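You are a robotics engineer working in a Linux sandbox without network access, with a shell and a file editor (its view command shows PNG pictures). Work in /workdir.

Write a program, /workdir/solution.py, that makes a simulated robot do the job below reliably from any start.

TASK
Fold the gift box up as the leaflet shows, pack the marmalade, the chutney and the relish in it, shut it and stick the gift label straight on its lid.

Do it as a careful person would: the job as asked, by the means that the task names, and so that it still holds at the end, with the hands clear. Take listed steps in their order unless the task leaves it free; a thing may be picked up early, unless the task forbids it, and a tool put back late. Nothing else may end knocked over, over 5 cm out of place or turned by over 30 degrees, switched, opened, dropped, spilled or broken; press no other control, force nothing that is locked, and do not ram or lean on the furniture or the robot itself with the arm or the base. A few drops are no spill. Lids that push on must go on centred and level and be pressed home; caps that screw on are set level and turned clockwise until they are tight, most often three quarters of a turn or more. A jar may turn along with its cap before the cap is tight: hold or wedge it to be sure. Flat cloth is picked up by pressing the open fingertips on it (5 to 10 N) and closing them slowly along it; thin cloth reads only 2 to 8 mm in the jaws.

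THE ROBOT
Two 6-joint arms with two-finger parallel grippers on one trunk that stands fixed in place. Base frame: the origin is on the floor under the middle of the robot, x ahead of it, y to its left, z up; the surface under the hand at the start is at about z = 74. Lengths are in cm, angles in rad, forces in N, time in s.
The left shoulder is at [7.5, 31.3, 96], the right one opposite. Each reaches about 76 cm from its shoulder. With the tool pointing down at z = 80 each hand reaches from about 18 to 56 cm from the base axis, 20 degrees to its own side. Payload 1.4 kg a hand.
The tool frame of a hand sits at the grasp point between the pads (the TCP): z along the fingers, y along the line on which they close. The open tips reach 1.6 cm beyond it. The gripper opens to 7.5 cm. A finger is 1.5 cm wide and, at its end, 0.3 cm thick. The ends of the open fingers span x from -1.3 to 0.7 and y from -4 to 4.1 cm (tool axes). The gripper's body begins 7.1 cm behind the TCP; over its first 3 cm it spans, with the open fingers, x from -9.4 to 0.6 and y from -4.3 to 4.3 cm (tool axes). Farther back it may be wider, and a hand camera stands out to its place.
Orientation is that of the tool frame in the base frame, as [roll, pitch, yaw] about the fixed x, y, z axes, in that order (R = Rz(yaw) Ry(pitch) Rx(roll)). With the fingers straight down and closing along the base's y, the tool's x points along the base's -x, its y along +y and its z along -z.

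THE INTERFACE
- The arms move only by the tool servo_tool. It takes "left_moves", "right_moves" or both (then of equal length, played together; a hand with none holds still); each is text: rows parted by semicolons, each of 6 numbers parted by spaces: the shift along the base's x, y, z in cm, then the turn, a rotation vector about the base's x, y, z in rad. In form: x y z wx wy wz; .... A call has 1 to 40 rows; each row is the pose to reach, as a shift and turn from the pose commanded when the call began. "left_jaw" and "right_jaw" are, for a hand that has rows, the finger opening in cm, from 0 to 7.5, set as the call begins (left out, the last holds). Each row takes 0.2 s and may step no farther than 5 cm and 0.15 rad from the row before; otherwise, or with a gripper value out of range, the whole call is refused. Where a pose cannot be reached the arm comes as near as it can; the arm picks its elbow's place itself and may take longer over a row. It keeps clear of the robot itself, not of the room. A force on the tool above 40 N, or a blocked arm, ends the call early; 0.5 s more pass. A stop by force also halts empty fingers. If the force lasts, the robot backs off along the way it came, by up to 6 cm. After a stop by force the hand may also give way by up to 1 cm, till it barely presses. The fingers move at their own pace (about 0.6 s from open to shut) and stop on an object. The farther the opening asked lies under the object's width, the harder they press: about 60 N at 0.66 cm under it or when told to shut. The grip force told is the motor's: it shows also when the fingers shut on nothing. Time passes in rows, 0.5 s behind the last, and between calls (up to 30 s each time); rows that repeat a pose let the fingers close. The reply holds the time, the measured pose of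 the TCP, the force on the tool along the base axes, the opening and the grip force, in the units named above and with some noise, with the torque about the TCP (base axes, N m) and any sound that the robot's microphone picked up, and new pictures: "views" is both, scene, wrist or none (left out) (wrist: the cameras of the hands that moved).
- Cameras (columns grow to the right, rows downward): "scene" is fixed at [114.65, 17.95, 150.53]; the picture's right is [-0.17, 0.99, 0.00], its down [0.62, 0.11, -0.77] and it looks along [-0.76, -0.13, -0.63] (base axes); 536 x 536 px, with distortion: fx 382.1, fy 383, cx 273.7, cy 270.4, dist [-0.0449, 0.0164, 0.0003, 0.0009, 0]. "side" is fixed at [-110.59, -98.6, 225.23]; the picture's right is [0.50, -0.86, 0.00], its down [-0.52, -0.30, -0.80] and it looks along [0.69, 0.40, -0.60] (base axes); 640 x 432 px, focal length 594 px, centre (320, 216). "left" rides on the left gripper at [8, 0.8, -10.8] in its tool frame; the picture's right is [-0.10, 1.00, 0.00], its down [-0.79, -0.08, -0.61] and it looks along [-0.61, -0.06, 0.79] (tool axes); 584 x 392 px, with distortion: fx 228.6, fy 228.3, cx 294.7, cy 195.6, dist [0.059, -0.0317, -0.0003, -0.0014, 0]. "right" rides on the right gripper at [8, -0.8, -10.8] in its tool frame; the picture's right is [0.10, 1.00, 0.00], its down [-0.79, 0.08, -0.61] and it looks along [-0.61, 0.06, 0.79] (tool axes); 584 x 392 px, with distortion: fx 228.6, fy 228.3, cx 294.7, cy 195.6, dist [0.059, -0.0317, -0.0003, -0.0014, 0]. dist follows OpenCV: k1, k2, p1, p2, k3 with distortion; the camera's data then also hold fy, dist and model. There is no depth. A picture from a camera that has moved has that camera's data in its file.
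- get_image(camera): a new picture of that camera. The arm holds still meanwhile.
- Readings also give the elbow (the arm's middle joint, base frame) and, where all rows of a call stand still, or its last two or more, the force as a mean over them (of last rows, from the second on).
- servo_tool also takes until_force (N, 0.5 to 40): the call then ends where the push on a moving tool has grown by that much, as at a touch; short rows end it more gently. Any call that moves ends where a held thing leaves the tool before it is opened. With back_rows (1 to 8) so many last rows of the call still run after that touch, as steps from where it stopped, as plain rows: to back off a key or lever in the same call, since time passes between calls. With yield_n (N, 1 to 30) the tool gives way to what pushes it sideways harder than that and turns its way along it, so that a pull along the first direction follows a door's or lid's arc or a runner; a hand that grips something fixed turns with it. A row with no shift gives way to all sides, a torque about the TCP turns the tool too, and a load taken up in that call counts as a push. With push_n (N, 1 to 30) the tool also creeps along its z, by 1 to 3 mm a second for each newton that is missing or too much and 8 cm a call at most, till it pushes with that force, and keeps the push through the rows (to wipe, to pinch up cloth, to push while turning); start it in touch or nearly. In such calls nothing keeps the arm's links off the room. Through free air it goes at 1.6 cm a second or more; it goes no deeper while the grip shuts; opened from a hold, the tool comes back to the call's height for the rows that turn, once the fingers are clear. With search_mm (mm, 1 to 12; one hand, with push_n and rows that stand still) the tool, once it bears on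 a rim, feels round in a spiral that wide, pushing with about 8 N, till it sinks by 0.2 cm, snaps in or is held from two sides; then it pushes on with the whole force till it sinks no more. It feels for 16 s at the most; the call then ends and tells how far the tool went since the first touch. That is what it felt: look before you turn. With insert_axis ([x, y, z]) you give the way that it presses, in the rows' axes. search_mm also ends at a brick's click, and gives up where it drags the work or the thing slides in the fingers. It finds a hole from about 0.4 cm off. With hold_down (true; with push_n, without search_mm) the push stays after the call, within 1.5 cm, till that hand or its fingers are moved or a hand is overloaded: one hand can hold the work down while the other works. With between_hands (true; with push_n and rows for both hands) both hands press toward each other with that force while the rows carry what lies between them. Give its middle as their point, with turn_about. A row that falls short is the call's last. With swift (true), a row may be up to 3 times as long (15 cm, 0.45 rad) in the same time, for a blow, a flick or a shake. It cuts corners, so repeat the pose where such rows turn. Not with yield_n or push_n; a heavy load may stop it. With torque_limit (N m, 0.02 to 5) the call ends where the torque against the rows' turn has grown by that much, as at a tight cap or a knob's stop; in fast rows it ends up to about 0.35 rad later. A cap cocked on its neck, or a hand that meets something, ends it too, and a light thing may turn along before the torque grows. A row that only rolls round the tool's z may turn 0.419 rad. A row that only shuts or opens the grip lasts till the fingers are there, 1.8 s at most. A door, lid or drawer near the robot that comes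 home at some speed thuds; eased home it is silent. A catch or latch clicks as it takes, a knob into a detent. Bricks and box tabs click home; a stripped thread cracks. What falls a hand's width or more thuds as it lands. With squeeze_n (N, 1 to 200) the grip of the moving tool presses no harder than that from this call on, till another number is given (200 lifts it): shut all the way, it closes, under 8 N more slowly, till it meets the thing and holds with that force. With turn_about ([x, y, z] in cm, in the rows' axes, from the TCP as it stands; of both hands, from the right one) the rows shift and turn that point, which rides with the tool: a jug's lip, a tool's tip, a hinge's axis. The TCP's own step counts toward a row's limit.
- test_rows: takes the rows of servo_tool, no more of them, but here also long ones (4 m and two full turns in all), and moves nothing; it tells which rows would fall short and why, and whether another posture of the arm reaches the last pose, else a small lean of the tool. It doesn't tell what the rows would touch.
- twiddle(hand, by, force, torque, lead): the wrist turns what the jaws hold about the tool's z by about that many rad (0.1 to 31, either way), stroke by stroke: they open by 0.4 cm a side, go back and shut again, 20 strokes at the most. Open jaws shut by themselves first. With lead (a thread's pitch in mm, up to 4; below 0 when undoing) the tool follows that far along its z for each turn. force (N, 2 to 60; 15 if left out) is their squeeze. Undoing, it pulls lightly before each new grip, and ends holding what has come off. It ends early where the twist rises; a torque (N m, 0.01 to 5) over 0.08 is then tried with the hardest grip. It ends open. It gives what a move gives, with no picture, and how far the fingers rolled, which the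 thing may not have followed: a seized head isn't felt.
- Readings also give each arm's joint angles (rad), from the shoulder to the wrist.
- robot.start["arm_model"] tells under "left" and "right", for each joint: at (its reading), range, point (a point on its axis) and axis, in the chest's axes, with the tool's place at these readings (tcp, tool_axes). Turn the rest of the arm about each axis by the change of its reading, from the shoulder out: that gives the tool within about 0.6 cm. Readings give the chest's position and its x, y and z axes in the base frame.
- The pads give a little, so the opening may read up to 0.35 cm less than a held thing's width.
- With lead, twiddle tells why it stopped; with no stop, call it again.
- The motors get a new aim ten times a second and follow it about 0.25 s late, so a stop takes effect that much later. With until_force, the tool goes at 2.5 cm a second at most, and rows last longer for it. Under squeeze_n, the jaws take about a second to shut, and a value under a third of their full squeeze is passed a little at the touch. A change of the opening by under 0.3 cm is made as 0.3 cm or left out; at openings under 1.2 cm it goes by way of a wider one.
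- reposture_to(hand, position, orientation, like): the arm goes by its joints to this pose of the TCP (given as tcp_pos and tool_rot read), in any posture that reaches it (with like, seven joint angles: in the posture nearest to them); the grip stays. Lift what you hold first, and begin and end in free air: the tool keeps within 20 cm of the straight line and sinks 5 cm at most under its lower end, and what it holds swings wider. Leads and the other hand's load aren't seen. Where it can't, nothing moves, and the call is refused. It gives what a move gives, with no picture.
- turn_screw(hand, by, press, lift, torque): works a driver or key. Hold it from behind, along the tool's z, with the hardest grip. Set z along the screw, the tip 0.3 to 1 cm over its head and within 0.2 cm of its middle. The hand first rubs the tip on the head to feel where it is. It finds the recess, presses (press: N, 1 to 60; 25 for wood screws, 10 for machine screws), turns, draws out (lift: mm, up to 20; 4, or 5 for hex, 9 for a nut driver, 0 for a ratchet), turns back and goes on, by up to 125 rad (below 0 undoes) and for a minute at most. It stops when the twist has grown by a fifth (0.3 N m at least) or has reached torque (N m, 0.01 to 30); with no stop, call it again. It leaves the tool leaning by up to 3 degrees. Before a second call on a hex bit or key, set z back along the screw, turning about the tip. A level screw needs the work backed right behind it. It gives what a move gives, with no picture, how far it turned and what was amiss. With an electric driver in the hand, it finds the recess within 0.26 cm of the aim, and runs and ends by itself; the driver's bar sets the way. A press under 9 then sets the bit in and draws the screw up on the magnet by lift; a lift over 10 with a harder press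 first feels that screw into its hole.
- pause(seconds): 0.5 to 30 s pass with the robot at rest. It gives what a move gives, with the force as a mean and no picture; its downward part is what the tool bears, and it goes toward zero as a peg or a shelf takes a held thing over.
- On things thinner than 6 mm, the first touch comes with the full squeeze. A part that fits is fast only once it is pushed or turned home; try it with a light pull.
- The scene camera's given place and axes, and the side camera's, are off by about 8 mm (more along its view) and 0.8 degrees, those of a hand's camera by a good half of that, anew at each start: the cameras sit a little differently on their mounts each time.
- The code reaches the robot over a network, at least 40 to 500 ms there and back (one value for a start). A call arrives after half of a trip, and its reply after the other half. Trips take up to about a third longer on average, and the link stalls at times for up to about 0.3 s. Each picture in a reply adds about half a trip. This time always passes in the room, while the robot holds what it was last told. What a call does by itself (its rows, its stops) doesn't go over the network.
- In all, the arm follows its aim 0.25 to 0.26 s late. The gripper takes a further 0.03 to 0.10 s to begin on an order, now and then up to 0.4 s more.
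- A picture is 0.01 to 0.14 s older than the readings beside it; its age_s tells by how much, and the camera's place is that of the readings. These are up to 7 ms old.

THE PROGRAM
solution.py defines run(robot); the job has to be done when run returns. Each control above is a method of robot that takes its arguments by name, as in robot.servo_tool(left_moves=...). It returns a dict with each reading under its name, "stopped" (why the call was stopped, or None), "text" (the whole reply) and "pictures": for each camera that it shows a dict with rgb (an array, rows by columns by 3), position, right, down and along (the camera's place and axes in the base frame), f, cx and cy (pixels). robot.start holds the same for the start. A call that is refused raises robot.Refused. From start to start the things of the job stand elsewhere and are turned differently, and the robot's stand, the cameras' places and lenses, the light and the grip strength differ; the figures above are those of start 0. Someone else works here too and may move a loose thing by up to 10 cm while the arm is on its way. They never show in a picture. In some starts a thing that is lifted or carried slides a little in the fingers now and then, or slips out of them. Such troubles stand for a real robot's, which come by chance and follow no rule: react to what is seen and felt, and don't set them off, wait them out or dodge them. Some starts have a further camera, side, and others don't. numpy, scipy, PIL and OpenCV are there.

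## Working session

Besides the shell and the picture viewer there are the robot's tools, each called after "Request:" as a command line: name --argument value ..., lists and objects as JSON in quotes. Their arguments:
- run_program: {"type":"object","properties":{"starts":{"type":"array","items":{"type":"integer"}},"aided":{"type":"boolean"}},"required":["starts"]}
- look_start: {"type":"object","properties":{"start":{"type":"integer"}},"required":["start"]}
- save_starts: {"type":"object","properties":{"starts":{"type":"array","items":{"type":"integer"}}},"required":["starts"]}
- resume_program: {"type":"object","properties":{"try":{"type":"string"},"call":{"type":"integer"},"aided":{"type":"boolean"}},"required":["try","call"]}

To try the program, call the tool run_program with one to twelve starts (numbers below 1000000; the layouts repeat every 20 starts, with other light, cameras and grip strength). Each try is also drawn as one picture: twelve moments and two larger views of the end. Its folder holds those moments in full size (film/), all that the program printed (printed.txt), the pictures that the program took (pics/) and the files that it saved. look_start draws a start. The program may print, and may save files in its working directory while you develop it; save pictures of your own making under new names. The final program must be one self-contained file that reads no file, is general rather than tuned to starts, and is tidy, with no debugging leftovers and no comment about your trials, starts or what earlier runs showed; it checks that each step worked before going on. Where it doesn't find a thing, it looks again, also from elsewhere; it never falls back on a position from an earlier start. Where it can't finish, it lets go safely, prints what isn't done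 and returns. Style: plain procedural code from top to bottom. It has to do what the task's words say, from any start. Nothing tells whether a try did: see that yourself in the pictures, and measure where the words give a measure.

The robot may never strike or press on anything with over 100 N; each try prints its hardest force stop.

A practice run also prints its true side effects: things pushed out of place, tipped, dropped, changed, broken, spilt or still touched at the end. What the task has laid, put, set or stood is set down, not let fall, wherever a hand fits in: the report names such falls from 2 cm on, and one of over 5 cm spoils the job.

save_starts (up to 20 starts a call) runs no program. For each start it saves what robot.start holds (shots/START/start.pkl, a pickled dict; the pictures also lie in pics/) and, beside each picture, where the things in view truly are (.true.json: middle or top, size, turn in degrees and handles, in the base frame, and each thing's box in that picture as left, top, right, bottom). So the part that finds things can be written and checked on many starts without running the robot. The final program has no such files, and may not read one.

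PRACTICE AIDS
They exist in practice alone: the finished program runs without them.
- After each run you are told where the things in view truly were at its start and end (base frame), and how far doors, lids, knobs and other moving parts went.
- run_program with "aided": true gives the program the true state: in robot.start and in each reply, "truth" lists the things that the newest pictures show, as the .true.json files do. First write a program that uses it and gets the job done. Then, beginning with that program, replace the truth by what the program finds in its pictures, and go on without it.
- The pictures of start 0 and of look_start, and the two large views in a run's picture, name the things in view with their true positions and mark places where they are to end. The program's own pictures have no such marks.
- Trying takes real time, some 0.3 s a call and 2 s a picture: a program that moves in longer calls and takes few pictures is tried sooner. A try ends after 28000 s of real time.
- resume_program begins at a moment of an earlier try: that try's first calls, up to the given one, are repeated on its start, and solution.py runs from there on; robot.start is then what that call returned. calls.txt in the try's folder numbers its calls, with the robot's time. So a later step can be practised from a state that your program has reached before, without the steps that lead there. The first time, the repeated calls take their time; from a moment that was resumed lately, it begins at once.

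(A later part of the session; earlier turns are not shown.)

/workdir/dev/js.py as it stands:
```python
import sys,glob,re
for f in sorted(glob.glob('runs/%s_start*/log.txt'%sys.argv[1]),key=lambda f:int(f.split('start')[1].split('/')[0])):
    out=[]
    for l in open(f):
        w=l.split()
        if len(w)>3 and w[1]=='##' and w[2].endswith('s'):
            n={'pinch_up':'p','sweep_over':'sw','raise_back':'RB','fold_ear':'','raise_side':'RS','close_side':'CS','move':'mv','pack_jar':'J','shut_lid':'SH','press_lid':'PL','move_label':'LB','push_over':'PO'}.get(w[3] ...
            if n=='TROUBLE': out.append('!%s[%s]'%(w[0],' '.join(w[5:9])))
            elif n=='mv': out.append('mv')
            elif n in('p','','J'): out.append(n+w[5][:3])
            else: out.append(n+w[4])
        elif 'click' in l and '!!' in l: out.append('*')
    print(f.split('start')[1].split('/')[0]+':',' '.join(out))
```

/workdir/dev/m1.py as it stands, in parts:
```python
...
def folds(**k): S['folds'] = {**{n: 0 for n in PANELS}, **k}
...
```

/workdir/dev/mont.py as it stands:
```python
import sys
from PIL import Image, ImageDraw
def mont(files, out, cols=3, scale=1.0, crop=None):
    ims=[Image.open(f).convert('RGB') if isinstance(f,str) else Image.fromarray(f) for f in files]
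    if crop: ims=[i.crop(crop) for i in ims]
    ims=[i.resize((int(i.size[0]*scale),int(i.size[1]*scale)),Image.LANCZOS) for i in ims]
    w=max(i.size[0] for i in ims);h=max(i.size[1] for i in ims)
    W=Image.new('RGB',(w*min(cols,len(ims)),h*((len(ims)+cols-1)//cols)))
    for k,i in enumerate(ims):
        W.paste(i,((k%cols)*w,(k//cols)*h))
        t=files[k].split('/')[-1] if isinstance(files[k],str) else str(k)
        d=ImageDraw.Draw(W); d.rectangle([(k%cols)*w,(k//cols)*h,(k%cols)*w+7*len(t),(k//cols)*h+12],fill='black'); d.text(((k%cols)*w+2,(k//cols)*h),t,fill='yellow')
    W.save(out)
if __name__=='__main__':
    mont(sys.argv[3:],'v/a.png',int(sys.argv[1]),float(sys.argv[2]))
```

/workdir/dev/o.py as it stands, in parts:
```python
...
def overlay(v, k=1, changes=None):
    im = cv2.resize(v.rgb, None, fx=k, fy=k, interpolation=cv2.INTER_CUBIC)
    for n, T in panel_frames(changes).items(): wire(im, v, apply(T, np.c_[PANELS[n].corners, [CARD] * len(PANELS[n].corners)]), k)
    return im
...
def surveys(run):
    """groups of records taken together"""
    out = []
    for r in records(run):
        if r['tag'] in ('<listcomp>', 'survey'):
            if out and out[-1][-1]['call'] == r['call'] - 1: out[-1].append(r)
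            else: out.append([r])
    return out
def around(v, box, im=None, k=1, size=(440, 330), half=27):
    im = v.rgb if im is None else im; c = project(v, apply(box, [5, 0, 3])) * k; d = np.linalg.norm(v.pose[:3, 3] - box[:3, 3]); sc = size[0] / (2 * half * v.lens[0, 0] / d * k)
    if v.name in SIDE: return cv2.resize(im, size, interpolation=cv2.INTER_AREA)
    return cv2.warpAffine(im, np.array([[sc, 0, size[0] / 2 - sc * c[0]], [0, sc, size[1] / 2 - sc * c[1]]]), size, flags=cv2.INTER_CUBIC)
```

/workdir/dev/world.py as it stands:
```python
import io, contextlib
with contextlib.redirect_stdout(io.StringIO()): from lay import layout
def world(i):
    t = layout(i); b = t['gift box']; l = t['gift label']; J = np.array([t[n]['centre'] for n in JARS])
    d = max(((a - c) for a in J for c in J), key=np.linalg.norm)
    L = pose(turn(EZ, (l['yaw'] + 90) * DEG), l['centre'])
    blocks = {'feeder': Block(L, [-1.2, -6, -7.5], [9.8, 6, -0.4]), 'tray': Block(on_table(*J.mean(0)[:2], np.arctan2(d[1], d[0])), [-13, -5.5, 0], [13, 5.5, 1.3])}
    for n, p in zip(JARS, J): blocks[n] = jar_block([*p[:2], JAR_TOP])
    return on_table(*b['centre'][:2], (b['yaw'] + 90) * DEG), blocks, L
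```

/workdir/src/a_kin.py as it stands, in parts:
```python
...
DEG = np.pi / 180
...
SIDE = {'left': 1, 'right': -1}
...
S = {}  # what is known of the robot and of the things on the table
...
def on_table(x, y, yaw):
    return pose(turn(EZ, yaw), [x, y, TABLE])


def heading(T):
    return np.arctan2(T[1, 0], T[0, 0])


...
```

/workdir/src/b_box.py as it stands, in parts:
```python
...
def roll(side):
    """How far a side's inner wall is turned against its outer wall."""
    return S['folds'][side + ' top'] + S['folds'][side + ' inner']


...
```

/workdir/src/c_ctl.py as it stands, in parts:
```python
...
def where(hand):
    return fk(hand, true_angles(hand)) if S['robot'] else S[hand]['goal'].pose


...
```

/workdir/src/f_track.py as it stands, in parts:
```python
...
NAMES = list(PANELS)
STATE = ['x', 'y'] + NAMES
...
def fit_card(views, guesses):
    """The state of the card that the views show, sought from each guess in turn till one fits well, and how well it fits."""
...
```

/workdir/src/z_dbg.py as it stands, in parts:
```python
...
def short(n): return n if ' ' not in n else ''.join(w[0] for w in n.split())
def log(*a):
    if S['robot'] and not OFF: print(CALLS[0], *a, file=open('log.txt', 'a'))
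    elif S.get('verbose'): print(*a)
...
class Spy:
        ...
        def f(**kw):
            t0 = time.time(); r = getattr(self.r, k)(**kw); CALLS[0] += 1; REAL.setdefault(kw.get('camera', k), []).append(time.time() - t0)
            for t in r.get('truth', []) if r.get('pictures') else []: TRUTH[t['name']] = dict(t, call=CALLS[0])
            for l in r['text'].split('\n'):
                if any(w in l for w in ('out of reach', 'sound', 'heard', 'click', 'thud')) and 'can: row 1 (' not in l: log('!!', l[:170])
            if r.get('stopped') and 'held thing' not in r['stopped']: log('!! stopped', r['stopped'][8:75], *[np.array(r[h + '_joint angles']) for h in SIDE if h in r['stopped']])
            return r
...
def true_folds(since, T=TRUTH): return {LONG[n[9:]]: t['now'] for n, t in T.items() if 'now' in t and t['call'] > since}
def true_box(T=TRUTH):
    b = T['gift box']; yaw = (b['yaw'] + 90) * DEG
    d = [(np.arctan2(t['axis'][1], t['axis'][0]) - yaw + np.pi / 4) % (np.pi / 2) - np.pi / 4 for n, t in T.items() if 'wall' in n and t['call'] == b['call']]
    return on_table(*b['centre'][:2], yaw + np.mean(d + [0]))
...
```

```bash
cd /workdir && cat dev/o.py dev/dry.py dev/map.py dev/sv.py lg | cut -c1-260; python3 dev/js.py 108 | cut -c1-330
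```

```text
"""offline helpers for the new code base: exec(open('dev/o.py').read())"""
import sys, json, glob, pickle
sys.path.insert(0, '/workdir/dev')
from mont import mont
from PIL import Image
import solution as s
from solution import *
def start(i): return pickle.load(open(f'/workdir/shots/{i}/start.pkl', 'rb'))
def read_pose(r, h): return pose(Rotation.from_euler('xyz', r[h + '_tool_rot']).as_matrix(), r[h + '_tcp_pos'])
def file_view(f):
    p = json.load(open(f[:-3] + 'json')); p['rgb'] = np.array(Image.open(f).convert('RGB')); name = f[:-4].split('_')[-1]
    if name in SIDE:
        st = start(0); C = camera_pose(p); C[:3, :3] = rotvec(logrot(C[:3, :3]))
        S['reply'][name + '_joint angles'] = np.insert(ik(name, C @ inv(inv(read_pose(st, name)) @ camera_pose(st['pictures'][name])))[0], 2, 0)
    else: S.setdefault('cameras', {}).setdefault(name, camera_pose(p))
    return view_of(name, p)
def wire(im, v, pts, k=1, col=(0, 255, 0)):
    pts = np.r_[pts, pts[:1]]
    for a, b in zip(pts, pts[1:]):
        uv = project(v, np.linspace(a, b, 12)); uv = uv[uv[:, 0] > -900] * k - .5
        if len(uv) > 1: cv2.polylines(im, [np.round(uv * 16).astype(np.int32)], False, col, 1, cv2.LINE_AA, 4)
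def overlay(v, k=1, changes=None):
    im = cv2.resize(v.rgb, None, fx=k, fy=k, interpolation=cv2.INTER_CUBIC)
    for n, T in panel_frames(changes).items(): wire(im, v, apply(T, np.c_[PANELS[n].corners, [CARD] * len(PANELS[n].corners)]), k)
    return im
def records(run):
    f = open(f'/workdir/runs/{run}/views.pkl', 'rb'); out = []
    while True:
        try: r = pickle.load(f)
        except EOFError: return out
        v = r['view']; r['view'] = View(cv2.imdecode(v[0], 1), *v[1:5], cv2.imdecode(v[5], 0).astype(np.float32)); out.append(r)
class Still:
    Refused = KeyError
    def __init__(self, st): self.start = st
    def reposture_to(self, **kw): return self.start
def start_views(i):
    st = start(i); begin(Still(st)); return [view_of(*it) for it in st['pictures'].items()]
def calibrated(i):
    """run 098's views with the poses of the present calibration"""
    start_views(i); R = records(f'098_start{i}'); S['box'] = R[0]['box']; ss = {h: [] for h in SIDE}; last = {h: motor_angles(h) for h in SIDE}; out = []
    for r in R:
        h = r['view'].name
        if h in SIDE:
            q = r['q'][h]; S[h]['swung'] = np.sign(q[0] - last[h][0]); last[h] = q; r['t'] = q + unread(h, q); g = not r['tag'] and sight_blank(r['view'])
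            if g: ss[h].append((r['t'], *g))
    solve_arms(ss)
    for r in R:
        v = r['view']; h = v.name
        out.append((r['tag'], tuple(v._replace(pose=fk(h, r['t'] + S[h]['offset']) @ S[h]['mount'] if h in SIDE else S['box'] @ sight_blank(v)[0]))))
    return out
def surveys(run):
    """groups of records taken together"""
    out = []
    for r in records(run):
        if r['tag'] in ('<listcomp>', 'survey'):
            if out and out[-1][-1]['call'] == r['call'] - 1: out[-1].append(r)
            else: out.append([r])
    return out
def around(v, box, im=None, k=1, size=(440, 330), half=27):
    im = v.rgb if im is None else im; c = project(v, apply(box, [5, 0, 3])) * k; d = np.linalg.norm(v.pose[:3, 3] - box[:3, 3]); sc = size[0] / (2 * half * v.lens[0, 0] / d * k)
    if v.name in SIDE: return cv2.resize(im, size, interpolation=cv2.INTER_AREA)
    return cv2.warpAffine(im, np.array([[sc, 0, size[0] / 2 - sc * c[0]], [0, sc, size[1] / 2 - sc * c[1]]]), size, flags=cv2.INTER_CUBIC)
# kinematic dry run of the whole job on layouts
import sys; sys.path.insert(0, '/workdir')
exec(open('dev/o.py').read()); exec(open('dev/world.py').read())
import time
def setup(i):
    vs = start_views(i); B, blocks, L = world(i); S['box'] = B
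    find_things([v._replace(pose=B @ g[0]) for v in vs for g in [sight_blank(v)] if g]); S['robot'] = None; S.pop('stuck', 0); NOTES.clear(); survey()
_w = s.work
def w(jobs):
    _w(jobs)
    for n in NAMES[1:]: S['folds'][n] = np.float64(S['folds'][n])
    for n in PANELS: S['most'][n] = max(S['most'][n], S['folds'][n])
    if not any(map(locked, SIDE)):
        for n, a in (('front', 63), ('back', 52)):
            if S['folds'][n] > a: S['folds'][n] = (S['folds'][n] + a) / 2
    if len(NOTES) > 45: raise Trouble('loop')
s.work = w
if __name__ == '__main__':
  for i in map(int, sys.argv[1:]):
    setup(i); t = time.time(); e = 'OK'
    try: main()
    except Trouble as x: e = 'FAIL %s / %s' % (x, S['why']); save_state('runs/dry%d' % i)
    print(i, e, '%.0fs' % (time.time() - t), ';'.join(' '.join(n.split())[4:].replace('c0.8 ', '') if n[:4] == 'move' else n if n[0] == 'T' else n.split()[0][:7].replace('pinch_u', 'p').replace('fold_ea', 'e').replace('pack_ja', 'j') + '.' + n.split()[1] for n
# python3 dev/map.py state 'job expr' [free]: which purpose fails where
import sys; sys.path.insert(0, '/workdir')
exec(open('dev/o.py').read())
load_state(None, sys.argv[1]); codes = {}
if len(sys.argv) > 3:
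    for k in S['blocks']:
        if k not in JARS or not packed(k): S['blocks'][k] = S['blocks'][k]._replace(pose=shift([200, 0, 0]))
job = eval('lambda: ' + sys.argv[2]); ys = range(-18, 19, 6); yaws = (-24, -12, 0, 12, 24, 36)
print('  ', *['yaw%-4d' % a for a in yaws], ' y', *ys)
for x in eval(os.environ.get('XS', '30, 34, 38, 42, 46')):
    row = ''
    for a in yaws:
        for y in ys:
            T = on_table(x, y, a * DEG)
            row += '#' if box_room(T[None])[0] < .5 else '.' if rehearse(0.1, partial(note_box, T), survey, job) else codes.setdefault(S['why'], chr(97 + len(codes)))
        row += ' '
    print(x, row)
print(*['%s=%s;' % (v, k.replace('hand has no room to ', '')[4:]) for k, v in codes.items()])
# python3 dev/sv.py run from to [names] : montage of recorded views with the believed box drawn
import sys; sys.path.insert(0, '/workdir')
exec(open('dev/o.py').read())
ims = []
for a in sys.argv[1:]:
    run, lo, hi, *names = a.split(':')
    for r in records(run.replace('_', '_start')):
        v = r['view']
        if int(lo) <= r['call'] <= int(hi) and (not names or v.name[:2] in names[0]):
            S.update(box=r['box'], folds=r['folds']); k = 1 if v.name in SIDE else 3
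            im = around(v, r['box'], overlay(v, k) if 'o' in names[1:] else cv2.resize(v.rgb, None, fx=k, fy=k, interpolation=cv2.INTER_CUBIC), k)
            cv2.putText(im, '%s %d %s' % (run, r['call'], v.name), (4, 14), 0, 0.5, (255, 255, 0), 1); ims.append(im)
mont(ims, 'v/a.png', min(len(ims), 3), 1)
#!/bin/bash
grep -v 'unseen\|tight:' /workdir/runs/$1_start$2/log.txt | sed -E 's/ +/ /g; s/\[ /[/g; s/(\([-0-9. ]+z[-+0-9]+ x[-+0-9]+\)) \(.*/\1/' | cut -c1-${3:-170}
0: pli pri mv pfro pfro swl ptuc ptuc RBr lfe lbe rbe mv rfe !287[right hand finds no] rfe !294[right hand finds no] rfe !301[right hand finds no] rfe !308[right hand finds no] rfe !315[right hand finds no] rfe !322[right hand finds no] rfe !329[right hand finds no] rfe !336[right hand finds no] rfe !343[right hand finds no] rfe
3: pli pri ptuc ptuc ptuc ptuc ptuc ptuc ptuc RBr ptuc ptuc ptuc
5: pli pri pfro pfro swr swr ptuc RBl lfe lbe rfe mv rbe mv RSr CSr * mv RSl CSl * Jmar Jchu Jrel SHl !549[wing is not in]
6: pli pri pfro pfro swl mv ptuc RBr lfe lbe rbe !247[survey a move ended] rbe mv rfe mv RSl CSl * RSr CSr * Jmar Jchu Jrel SHl
7: pli pri pfro pfro ptuc ptuc RBr mv swl swl lfe rfe rbe !284[box has been moved] rbe mv lbe RSl CSl * RSr CSr * Jmar Jchu Jrel mv SHl !575[left hand has no]
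8: pli pri pfro pfro swl mv ptuc ptuc ptuc RBl lfe lbe rfe rbe mv RSl CSl * RSr CSr * Jmar Jchu Jrel mv SHl !567[left hand has no]
9: pli pri pfro pfro swl mv ptuc ptuc RBl lfe lbe rfe rbe mv mv RSl mv CSl * !396[move ended early: stopped] mv RSr CSr * Jmar Jchu Jrel SHl !572[wing is not in] SHl !594[left hand has no] SHl !616[left hand has no] SHr
10: pli pri pri pfro pfro pfro pfro swr ptuc ptuc RBl lfe lbe rfe rbe mv RSl CSl !399[fingers are caught on]
12: pli mv pri ptuc ptuc RBr !135[box has been moved] RBr mv pfro pfro pfro pfro swl pfro swl lfe rfe mv lbe mv rbe mv RSr CSr * mv RSl CSl * Jmar Jchu Jrel SHl !679[left hand has no]
15: pri mv pli pli pli ptuc ptuc RBr mv pfro !214[move ended early: stopped] pfro swl lfe rfe rbe mv lbe mv mv RSl mv CSl * RSr CSr * mv mv Jmar Jchu Jrel SHl !651[left hand has no]
17: pli pri pfro swl mv ptuc RBr lfe lbe rbe mv rfe RSl CSl * RSr CSr * Jmar Jchu mv mv Jrel mv SHl !534[wing is not in] SHl !574[left hand has no]
19: pri mv pli ptuc ptuc ptuc ptuc ptuc ptuc ptuc ptuc RBl mv pfro pfro swr swr swr lfe lbe rfe mv rbe RSl CSl * !551[move ended early: stopped] mv RSr CSr * Jmar Jchu Jrel SHl !725[wing is not in]
```

```bash
cd /workdir && for s in 5 7; do echo == $s; ./lg 108 $s 200 | awk '/pack_jar.*rel/{f=1} f' | head -40; done; python3 dev/sv.py 108_7:560:580:sclerisi; ls runs/108_start7 | tail -20 | tr '\n' ' '
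```

```text
== 5
505 ## 929s pack_jar l relish
505 move a jar l 0.65 (2.1 56.4 4.2 z+0+0-9 x-9-0+0)
507 jar [-0.2 0.3 0. ] 0.9022634 [0. -0.4]
509 jar at [2.09 56.68 2.06] lag [-0.23 -0.02 0.14] rot [0. 1. 0.] F [0. -0. 2.] gap 4.29 52.7
510 move a jar l -0.10 (1.1 5.3 3.9 z+0+0-9 x+3+8+0)
515 glance 0.45 [0.05 0.03]
516 put at [0.92 5.06 1.72] lag [0.15 0.22 0.16] rot [0. -0. -0.] F [2. -0. 4.] gap 4.29 52.8
526 ## > q0.44 39 -6 -0 (-0.0 -0.0 0) lbe=79(90) lfe=67(90) lt=71(90) rbe=82(90) rfe=83(90) ri=84(90) rt=71(90) TRUE rfe=90 ri=108
526 ## 963s shut_lid l 
526 fold its wing l 1.00 (8.6 7.4 13.3 z-0-8-4 x-0+4-8)
526 fold its wing r 0.81 (6.1 -7.4 13.8 z-0+6-7 x+0+7+6)
530 glance 0.44 [-0.03 -0.12]
532 lid at [6.26 7.51 13.57] lag [-0.12 -0.09 0.24] rot [-0. -0. -0.] F [4. -1. -0.] gap 0.22 52.8
536 clamp at [5.86 -6.22 13.83] lag [0.28 0. -0.02] rot [0. -1. 0.] F [-2. -1. 0.] gap 0.57 27.3
542 clamp at [6.46 6.25 13.8 ] lag [-0.32 -0.03 0.01] rot [-0. 0. -1.] F [-1. 3. 2.] gap 0.62 38.7
549 ## > q0.34 39 -6 -1 (0.1 0.1 -1) back=92(88) lbe=85(90) lfe=84(90) li=86(90) lt=70(90) lw=101(95) lid=40(45) rfe=99(90) rw=12(175) TRUE rfe=90 rw=172
549 ## 1027s TROUBLE a wing is not in the box
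559 ## > q0.36 39 -6 -5 (-0.5 -0.4 -4) lbe=86(90) lfe=85(90) li=86(90) lt=69(90) lid=16(40) rbe=86(90) rfe=84(90) ri=84(90) rt=49(90) rw=103(12) tuck=-0(-6) TRUE rt=75 ri=104 li=110
559 no room: the right hand has no room to fold the flap
559 {'reposture_to': (55, 75), 'servo_tool': (296, 2250), 'left': (53, 53), 'right': (46, 43), 'scene': (69, 78), 'side': (40, 36)}
== 7
515 ## 979s pack_jar l relish
515 move a jar l 0.65 (-0.4 32.0 4.2 z+0+0-9 x-7+5+0)
517 jar [-0.4 0.4 0. ] 0.89045364 [-0.1 -0.1]
519 jar at [-0.57 32.3 2.25] lag [-0.33 0.02 -0.05] rot [-0. 1. 0.] F [-1. -0. 3.] gap 4.29 55.1
520 move a jar l -0.12 (1.3 5.4 4.0 z+4+4-7 x-5-5-5)
524 glance 0.38 [-0.04 0.06]
525 put at [1.09 5.07 2.92] lag [0.25 0.36 -0.96] rot [0. -0. -0.] F [-1. -0. 9.] gap 4.24 53.2
535 ## > q0.40 40 -8 -14 (0.0 -0.1 -0) lbe=85(90) lfe=85(90) li=84(90) lt=86(90) rbe=81(90) rfe=82(90) TRUE lt=74
535 no room: the left hand has no room to fold its wing
535 ## 1010s move [38 0 0] c0.8 n0
535 take the box l 0.12 (-2.0 9.5 3.4 z+2+0-9 x-9-0-2)
539 glance 0.37 [-0.08 -0.21]
541 wall at [-1.78 9.38 3.32] lag [-0.22 0.11 0.12] rot [-0. 1. 0.] F [0. -1. 2.] gap 0.89 31.0
552 ## > q0.40 38 -0 -1 (0.0 -0.2 -1) lbe=82(90) lfe=82(90) li=84(90) lo=97(90) lt=85(90) rbe=81(90) ri=86(90) rt=69(90) TRUE ri=110 lt=75
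552 ## 1038s shut_lid l 
552 fold its wing l 1.00 (8.4 7.4 13.4 z-0-8-4 x-0+4-8)
552 fold its wing r 1.00 (6.0 -7.4 13.8 z-0+8-4 x-0-4-8)
556 glance 0.45 [0.11 -0.07]
558 lid at [6.04 7.51 13.33] lag [-0.07 -0.09 0.48] rot [-0. -1. -0.] F [4. 1. -0.] gap 0.23 54.7
562 clamp at [5.68 -6.4 13.67] lag [0.29 0.18 0.15] rot [0. -1. 0.] F [-4. -3. 2.] gap 0.53 28.0
568 clamp at [5.61 6.42 13.73] lag [0.36 -0.2 0.08] rot [-0. -2. -0.] F [-1. 0. -0.] gap 0.61 25.9
575 ## > q0.46 38 0 -2 (-0.1 0.2 -1) lbe=108(90) lfe=107(90) lt=71(90) lw=103(95) rbe=84(90) rfe=84(90) rw=75(175) tuck=-17(0) TRUE rfe=90 rw=172 lid=41 tuck=2
575 fold the flap l -0.57 (-0.2 4.9 19.1 z+3-3-8 x+1+8-3)
575 ## 1106s TROUBLE the left hand has no room to fold the flap
585 ## > q0.34 38 0 -4 (0.1 0.2 -1) li=82(90) lo=94(90) lt=84(90) lid=20(48) rbe=84(90) rfe=82(90) rw=103(75) tuck=122(-17) TRUE li=95 tuck=2
585 no room: the right hand has no room to fold the flap
585 {'reposture_to': (59, 80), 'servo_tool': (304, 2380), 'left': (57, 70), 'right': (49, 54), 'scene': (73, 96), 'side': (43, 48)}
c364.pkl c411.pkl c434.pkl c469.pkl c47.pkl c490.pkl c511.pkl c531.pkl c548.pkl c581.pkl c65.pkl c84.pkl calls.txt film film.png log.txt pics printed.txt solution.py views.pkl 
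```

View /workdir/v/a.png

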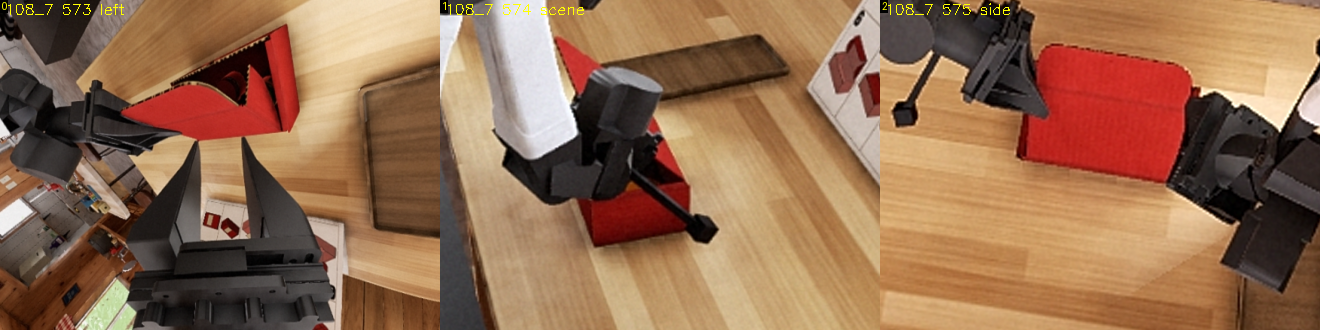

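```bash
cd /workdir
cat dev/tr.py dev/tv.py; sed -n 1,75p src/e_see.py
```

```text
# tracker test: python3 dev/tr.py run... 
import sys, time; sys.path.insert(0, '/workdir')
exec(open('dev/o.py').read())
def state_of(box, folds): return np.array([*box[:2, 3], heading(box) / DEG] + [folds[n] for n in NAMES[1:]], float)
def cases(run):
    last = None
    for g in surveys(run):
        T = {}
        for r in g: T.update(r['truth'])
        if 'gift box' not in T or T['gift box']['tilt'] > 3: continue
        tf = true_folds(-1, T)
        st0, tr = state_of(g[0]['box'], g[0]['folds']), state_of(true_box(T), {**dict.fromkeys(NAMES, np.nan), **tf})
        g[0]['guesses'] = [st0] + ([] if last is None else [last]); last = np.where(np.isnan(tr), st0, tr)
        yield g, st0, tr
def draw(g, st):
    S['box'] = on_table(st[0], st[1], st[2] * DEG); S['folds'] = dict(zip(NAMES, [0, *st[3:]]))
    return [around(r['view'], S['box'], overlay(r['view'], 2), 2, size=(480, 330)) for r in g]
if __name__ == '__main__':
    E = []; Q = []; t = time.process_time(); tt = 0
    for run in sys.argv[1:]:
        for g, st0, tr in cases(run):
            t = time.process_time(); st, q = fit_card([r["view"] for r in g], g[0]['guesses']); tt += time.process_time() - t; e = st - tr
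            for sd in SIDE: a, b = STATE.index(sd + ' top'), STATE.index(sd + ' inner'); e[b] += e[a]; e[a] /= 5
            E.append(e); Q.append(q)
            bad = [k for k in range(19) if abs(e[k]) > [.35, .35, 1.2][k] ] if 0 else [k for k in range(19) if abs(e[k]) > (.5 if k < 2 else 2 if k == 2 else 12)]
            if bad: print(run[4:], g[-1]['call'], 'q%.2f' % q, ' '.join('%s=%.1f(true %.1f, exp %.0f)' % (short(STATE[k]), st[k], tr[k], st0[k]) for k in bad[:4]))
    E = np.array(E); print(len(E), np.percentile(Q, [0, 10, 50, 90]), 'cpu %.2f' % (tt / len(E)), )
# python3 dev/tv.py run:call[:t] ... -> overlays (t = truth)
import sys; sys.path.insert(0, '/workdir')
exec(open('dev/tr.py').read().split("if __name__")[0]); ims = []
for a in sys.argv[1:]:
    run, call, *t = a.split(':'); g, st0, tr = [c for c in cases(run) if c[0][-1]['call'] == int(call)][0]
    st = np.where(np.isnan(tr), st0, tr) if t else fit_card([r["view"] for r in g], g[0]['guesses'])[0]
    d = draw(g, st); ims += d + [0 * d[0]] * (4 - len(d))
mont(ims, 'v/a.png', 4, 1)
# ---------------------------------------------------------------- finding things

def rectangle(low_x, high_x, half):
    return np.array([(low_x, -half), (low_x, half), (high_x, half), (high_x, -half)])


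def disc(radius, middle=(0, 0)):
    return radius * turn(EZ, np.arange(0, 360, 10) * DEG)[:, :2, 0] + middle


def hull(points):
    return cv2.convexHull(np.float32(points[:, :2]), clockwise=True)[:, 0].astype(float)


def hues(view):
    """The smoothed picture and its redness."""
    rgb = cv2.GaussianBlur(view.rgb.astype(np.float32), (0, 0), 0.6)
    return rgb, (rgb[..., 0] - rgb[..., 1]) / (rgb[..., 0] + rgb[..., 1] + 25)


def likeness(view, thing):
    """How much each pixel has the colour of a thing, from -1 to 1."""
    rgb, red = hues(view)
    r, g, b = np.moveaxis(rgb, -1, 0)
    pale = (b + 10) / (g + 10)
    pale += 0.68 - np.median(np.r_[pale[(red > 0.03) & (red < 0.15) & (g > 130)], 0.68])
    tests = {'card': [np.where((red > 0.2) & (g - b < 0.17 * (r - b) + 4), 6 * red - 1.2, np.where((red > 0.03) & (g > 70), -1, -0.1))],
             'tray': [(150 - r) / 40, (r - b - 15) / 10],
             'marmalade': [(r - b - 100) / 30, (g - b - 30) / 20],
             'chutney': [(red - 0.16) / 0.08, (0.25 * (r - b) - g + b) / 6],
             'relish': [(g - r) / 15],
             'label': [(pale - 0.87) / 0.05, (g - 150) / 30],
             'feeder': [np.clip((pale - 0.82) / 0.08, 0, 1) * (g - 140) / 40],
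             'leaflet': [(pale - 0.81) / 0.07, (g - 80) / 20]}
    return np.clip(np.min(tests[thing], 0), -1, 1).astype(np.float32)


def match(views, thing, shapes, level, around, spread, yaws, grain=0.5):
    """The level pose near a point at which weighted shapes best cover a thing's colour in the views, and how well they do, up to 1."""
    reach = int(max(np.linalg.norm(corners, axis=1).max() for corners, _ in shapes) / grain) + 2
    steps = grain * np.arange(-reach - int(spread / grain), reach + int(spread / grain) + 1)
    ground = np.dstack(np.meshgrid(around[0] + steps, around[1] + steps, level))
    votes, counts = np.zeros((2, len(steps), len(steps)), np.float32)
    for view in views:
        pixels = project(view, ground)
        seen = in_picture(view, pixels) * sample(view.clear, pixels)
        votes += seen * sample(likeness(view, thing), pixels)
        counts += seen
    found, votes = [], cv2.GaussianBlur(votes / np.maximum(counts, 1), (0, 0), 0.12 / grain)
    for yaw in yaws:
        pattern = np.zeros((2 * reach + 1,) * 2, np.float32)
        for corners, weight in shapes:
            cv2.fillPoly(pattern, [np.round(16 * (corners @ turn(EZ, yaw)[:2, :2].T / grain + reach)).astype(np.int32)], weight, shift=4)
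        _, best, _, at = cv2.minMaxLoc(cv2.matchTemplate(votes, pattern, cv2.TM_CCORR))
        found.append((pose(turn(EZ, yaw), ground[at[1] + reach, at[0] + reach]), best / np.abs(pattern).sum()))
    return max(found, key=lambda one: one[1])


HALF = [(-11.1, 0), (-11.4, .7), (-12.1, 1.0), (-12.09, 9.5), (-11.88, 9.5), (-11.73, 12.16), (-10.29, 14.7), (-6.5, 14.7), (-6.1, 14.25), (-5.78, 14.25),
        (-5.78, 16.33), (-5.38, 16.33), (-5.38, 17), (-5.08, 23.2), (5.08, 23.2), (5.38, 17), (5.38, 16.33), (5.78, 16.33), (5.78, 14.25), (6.1, 14.25), (6.5, 14.7), (10.29, 14.7),
        (11.75, 12.16), (11.9, 9.5), (12.13, 9.5), (12.45, 8.72), (12.78, 10.45), (13.88, 11.94), (15.37, 13.19), (16.98, 14.25), (20.42, 14.25), (22.38, 8.72), (23.13, 8.72),
        (23.13, 8.25), (26.9, 8.25), (27.9, 7.98), (28.63, 7.25), (28.89, 6.25), (28.89, 0)]
OUTLINE = np.array(whole(HALF))


def edge_samples(poly, gap=0.6, least=1.2, trim=0.35):
    P, N = [], []
    for a, b, n in zip(poly, np.roll(poly, -1, 0), edge_normals(poly)):
        L = np.linalg.norm(b - a)
        if L < least: continue
        for s in np.linspace(trim, L - trim, max(2, int(L / gap))):
            P.append(a + s * (b - a) / L); N.append(n)
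    return np.array(P), np.array(N)
```

```bash
cd /workdir && python3 dev/sv.py 108_7:582:585:sclerisi:o 108_5:523:525:leri:o
```

```text
(no output)
```

View /workdir/v/a.png

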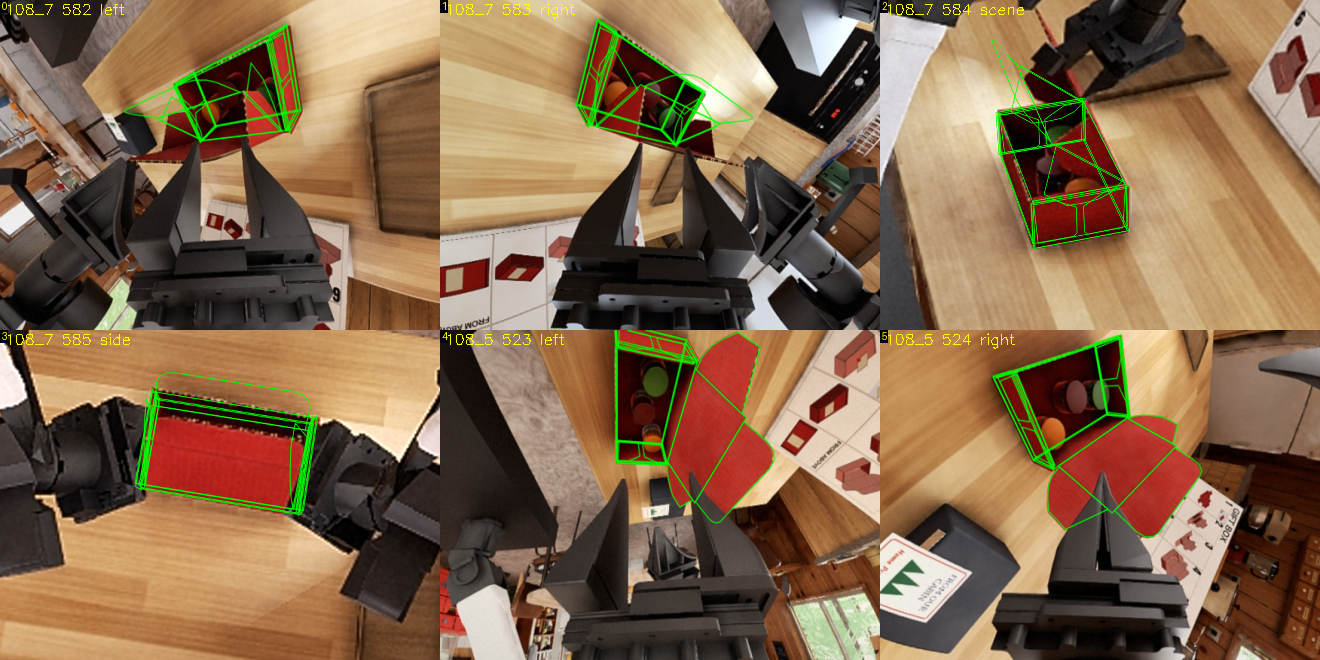

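```bash
cd /workdir && cp -r src /tmp/src108 && export OMP_NUM_THREADS=1 && cat > dev/tr.py <<'E'
# tracker test: python3 dev/tr.py run... 
import sys, time; sys.path.insert(0, '/workdir')
exec(open('dev/o.py').read())
def state_of(box, folds): return np.array([*box[:2, 3], heading(box) / DEG] + [folds[n] for n in NAMES[1:]], float)
def cases(run):
    last = None
    for g in surveys(run):
        T = {}
        for r in g: T.update(r['truth'])
        if 'gift box' not in T or T['gift box']['tilt'] > 3: continue
        tf = true_folds(-1, T)
        st0, tr = state_of(g[0]['box'], g[0]['folds']), state_of(true_box(T), {**dict.fromkeys(NAMES, np.nan), **tf})
        S['folds'] = dict(g[0]['folds'])
        for h in SIDE: S[h] = dict(clicked=roll(h) > 170 and tf.get(h + ' outer', 90) > 85)
        if not any(l.startswith('%d ## ' % g[-1]['call']) or l.startswith('%d ##  ' % g[-1]['call']) for l in open('runs/%s/log.txt' % run)): continue
        g[0]['guesses'] = [st0] + ([] if last is None else [last]); last = np.where(np.isnan(tr), st0, tr)
        for k, n in enumerate(STATE):
            if st0[k] == 90: last[k] = 90
        yield g, st0, tr
def draw(g, st):
    S['box'] = on_table(st[0], st[1], st[2] * DEG); S['folds'] = dict(zip(NAMES, [0, *st[3:]]))
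    return [around(r['view'], S['box'], overlay(r['view'], 2), 2, size=(480, 330)) for r in g]
if __name__ == '__main__':
    E = []; Q = []; K = []; t = time.process_time(); tt = 0
    for run in sys.argv[1:]:
        for g, st0, tr in cases(run.replace('_', '_start')):
            t = time.process_time(); st, q = fit_card([r["view"] for r in g], g[0]['guesses']); tt += time.process_time() - t; e = st - tr
            for sd in SIDE: a, b = STATE.index(sd + ' top'), STATE.index(sd + ' inner'); e[b] += e[a]; e[a] /= 5
            E.append(e); Q.append(q); K.append(sum(map(locked, SIDE)) + (st0[3] > 30))
            bad = [k for k in range(19) if abs(e[k]) > (.5 if k < 2 else 2 if k == 2 else 14)]
            if bad: print(run[4:], g[-1]['call'], len(g), 'q%.2f' % q, ' '.join('%s=%.0f(t %.0f, e %.0f)' % (short(STATE[k]), st[k], tr[k], st0[k]) for k in bad[:3]))
    E, Q, K = map(np.array, (E, Q, K)); print('cpu %.2f' % (tt / len(E)))
    for k in range(4): print(k, (K == k).sum(), np.percentile(Q[K == k], [0, 10, 50, 90]), np.sqrt((E[K == k, :3] ** 2).mean(0)))
E
(python3 dev/tr.py 108_5 108_7 108_9 > /tmp/a 2>&1 & python3 dev/tr.py 108_12 108_17 108_19 > /tmp/b 2>&1; wait; cat /tmp/a /tmp/b)
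```

```text
5 505 4 q0.44 rfe=107(t 90, e 90) ri=76(t 104, e 90)
5 526 4 q0.45 rfe=111(t 90, e 90) ri=84(t 104, e 90)
5 549 3 q0.38 rw=7(t 172, e 175)
5 559 4 q0.36 li=86(t 106, e 90) ri=84(t 104, e 90)
7 473 4 q0.41 ro=108(t 90, e 90) ri=78(t 94, e 90)
7 552 4 q0.40 ri=86(t 94, e 90)
7 575 3 q0.44 rw=187(t 172, e 175)
7 585 4 q0.34 tuck=122(t 2, e -17) li=85(t 104, e 90) ri=85(t 94, e 90)
9 407 4 q0.42 lt=0(t 86, e 0) li=8(t 93, e 24)
9 572 3 q0.48 rw=68(t 172, e 175)
9 582 4 q0.42 lfe=109(t 90, e 90) li=87(t 95, e 90) ri=86(t 106, e 90)
9 594 3 q0.49 rw=94(t 172, e 175)
9 604 4 q0.37 ri=85(t 106, e 90)
9 616 3 q0.46 rw=100(t 172, e 175)
9 638 3 q0.43 lw=81(t 172, e 175)
9 659 4 q0.51 li=86(t 95, e 90) ri=85(t 106, e 90)
cpu 2.35
0 16 [0.52 0.56 0.63 0.68] [0.13 0.13 0.39]
1 37 [0.42 0.51 0.55 0.59] [0.17 0.11 0.43]
2 10 [0.45 0.45 0.48 0.51] [0.18 0.12 0.48]
3 25 [0.34 0.37 0.43 0.47] [0.17 0.12 0.34]
12 679 3 q0.42 rw=131(t 172, e 175)
12 689 4 q0.39 ri=91(t 97, e 90)
17 336 4 q0.46 lo=121(t 90, e 90)
17 418 4 q0.44 ri=87(t 99, e 90)
17 439 4 q0.43 ri=87(t 99, e 90)
17 473 4 q0.41 li=85(t 96, e 90) ri=82(t 99, e 90)
17 494 4 q0.38 lid=-0(t -15, e -12) ri=81(t 99, e 90)
17 534 3 q0.33 tuck=-26(t -7, e -18) rw=72(t 172, e 175)
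17 544 4 q0.29 li=80(t 96, e 90) ri=89(t 101, e 90)
17 551 4 q0.32 li=89(t 96, e 90) ri=87(t 101, e 90)
17 574 3 q0.56 rw=104(t 172, e 175)
17 584 4 q0.31 li=88(t 96, e 90) ri=81(t 101, e 90)
19 562 4 q0.49 lt=0(t 86, e -0) li=47(t 93, e 7)
19 639 4 q0.42 li=76(t 93, e 90) rt=0(t 84, e 90)
19 660 4 q0.40 ri=82(t 95, e 90)
19 681 4 q0.40 ri=84(t 95, e 90)
19 702 4 q0.40 ri=80(t 95, e 90)
19 735 4 q0.35 ro=105(t 90, e 90)
cpu 1.94
0 31 [0.56 0.59 0.62 0.69] [0.1  0.08 0.25]
1 33 [0.46 0.51 0.56 0.58] [0.12 0.12 0.3 ]
2 10 [0.44 0.45 0.49 0.51] [0.19 0.19 0.52]
3 24 [0.29 0.32 0.41 0.46] [0.16 0.13 0.41]
```

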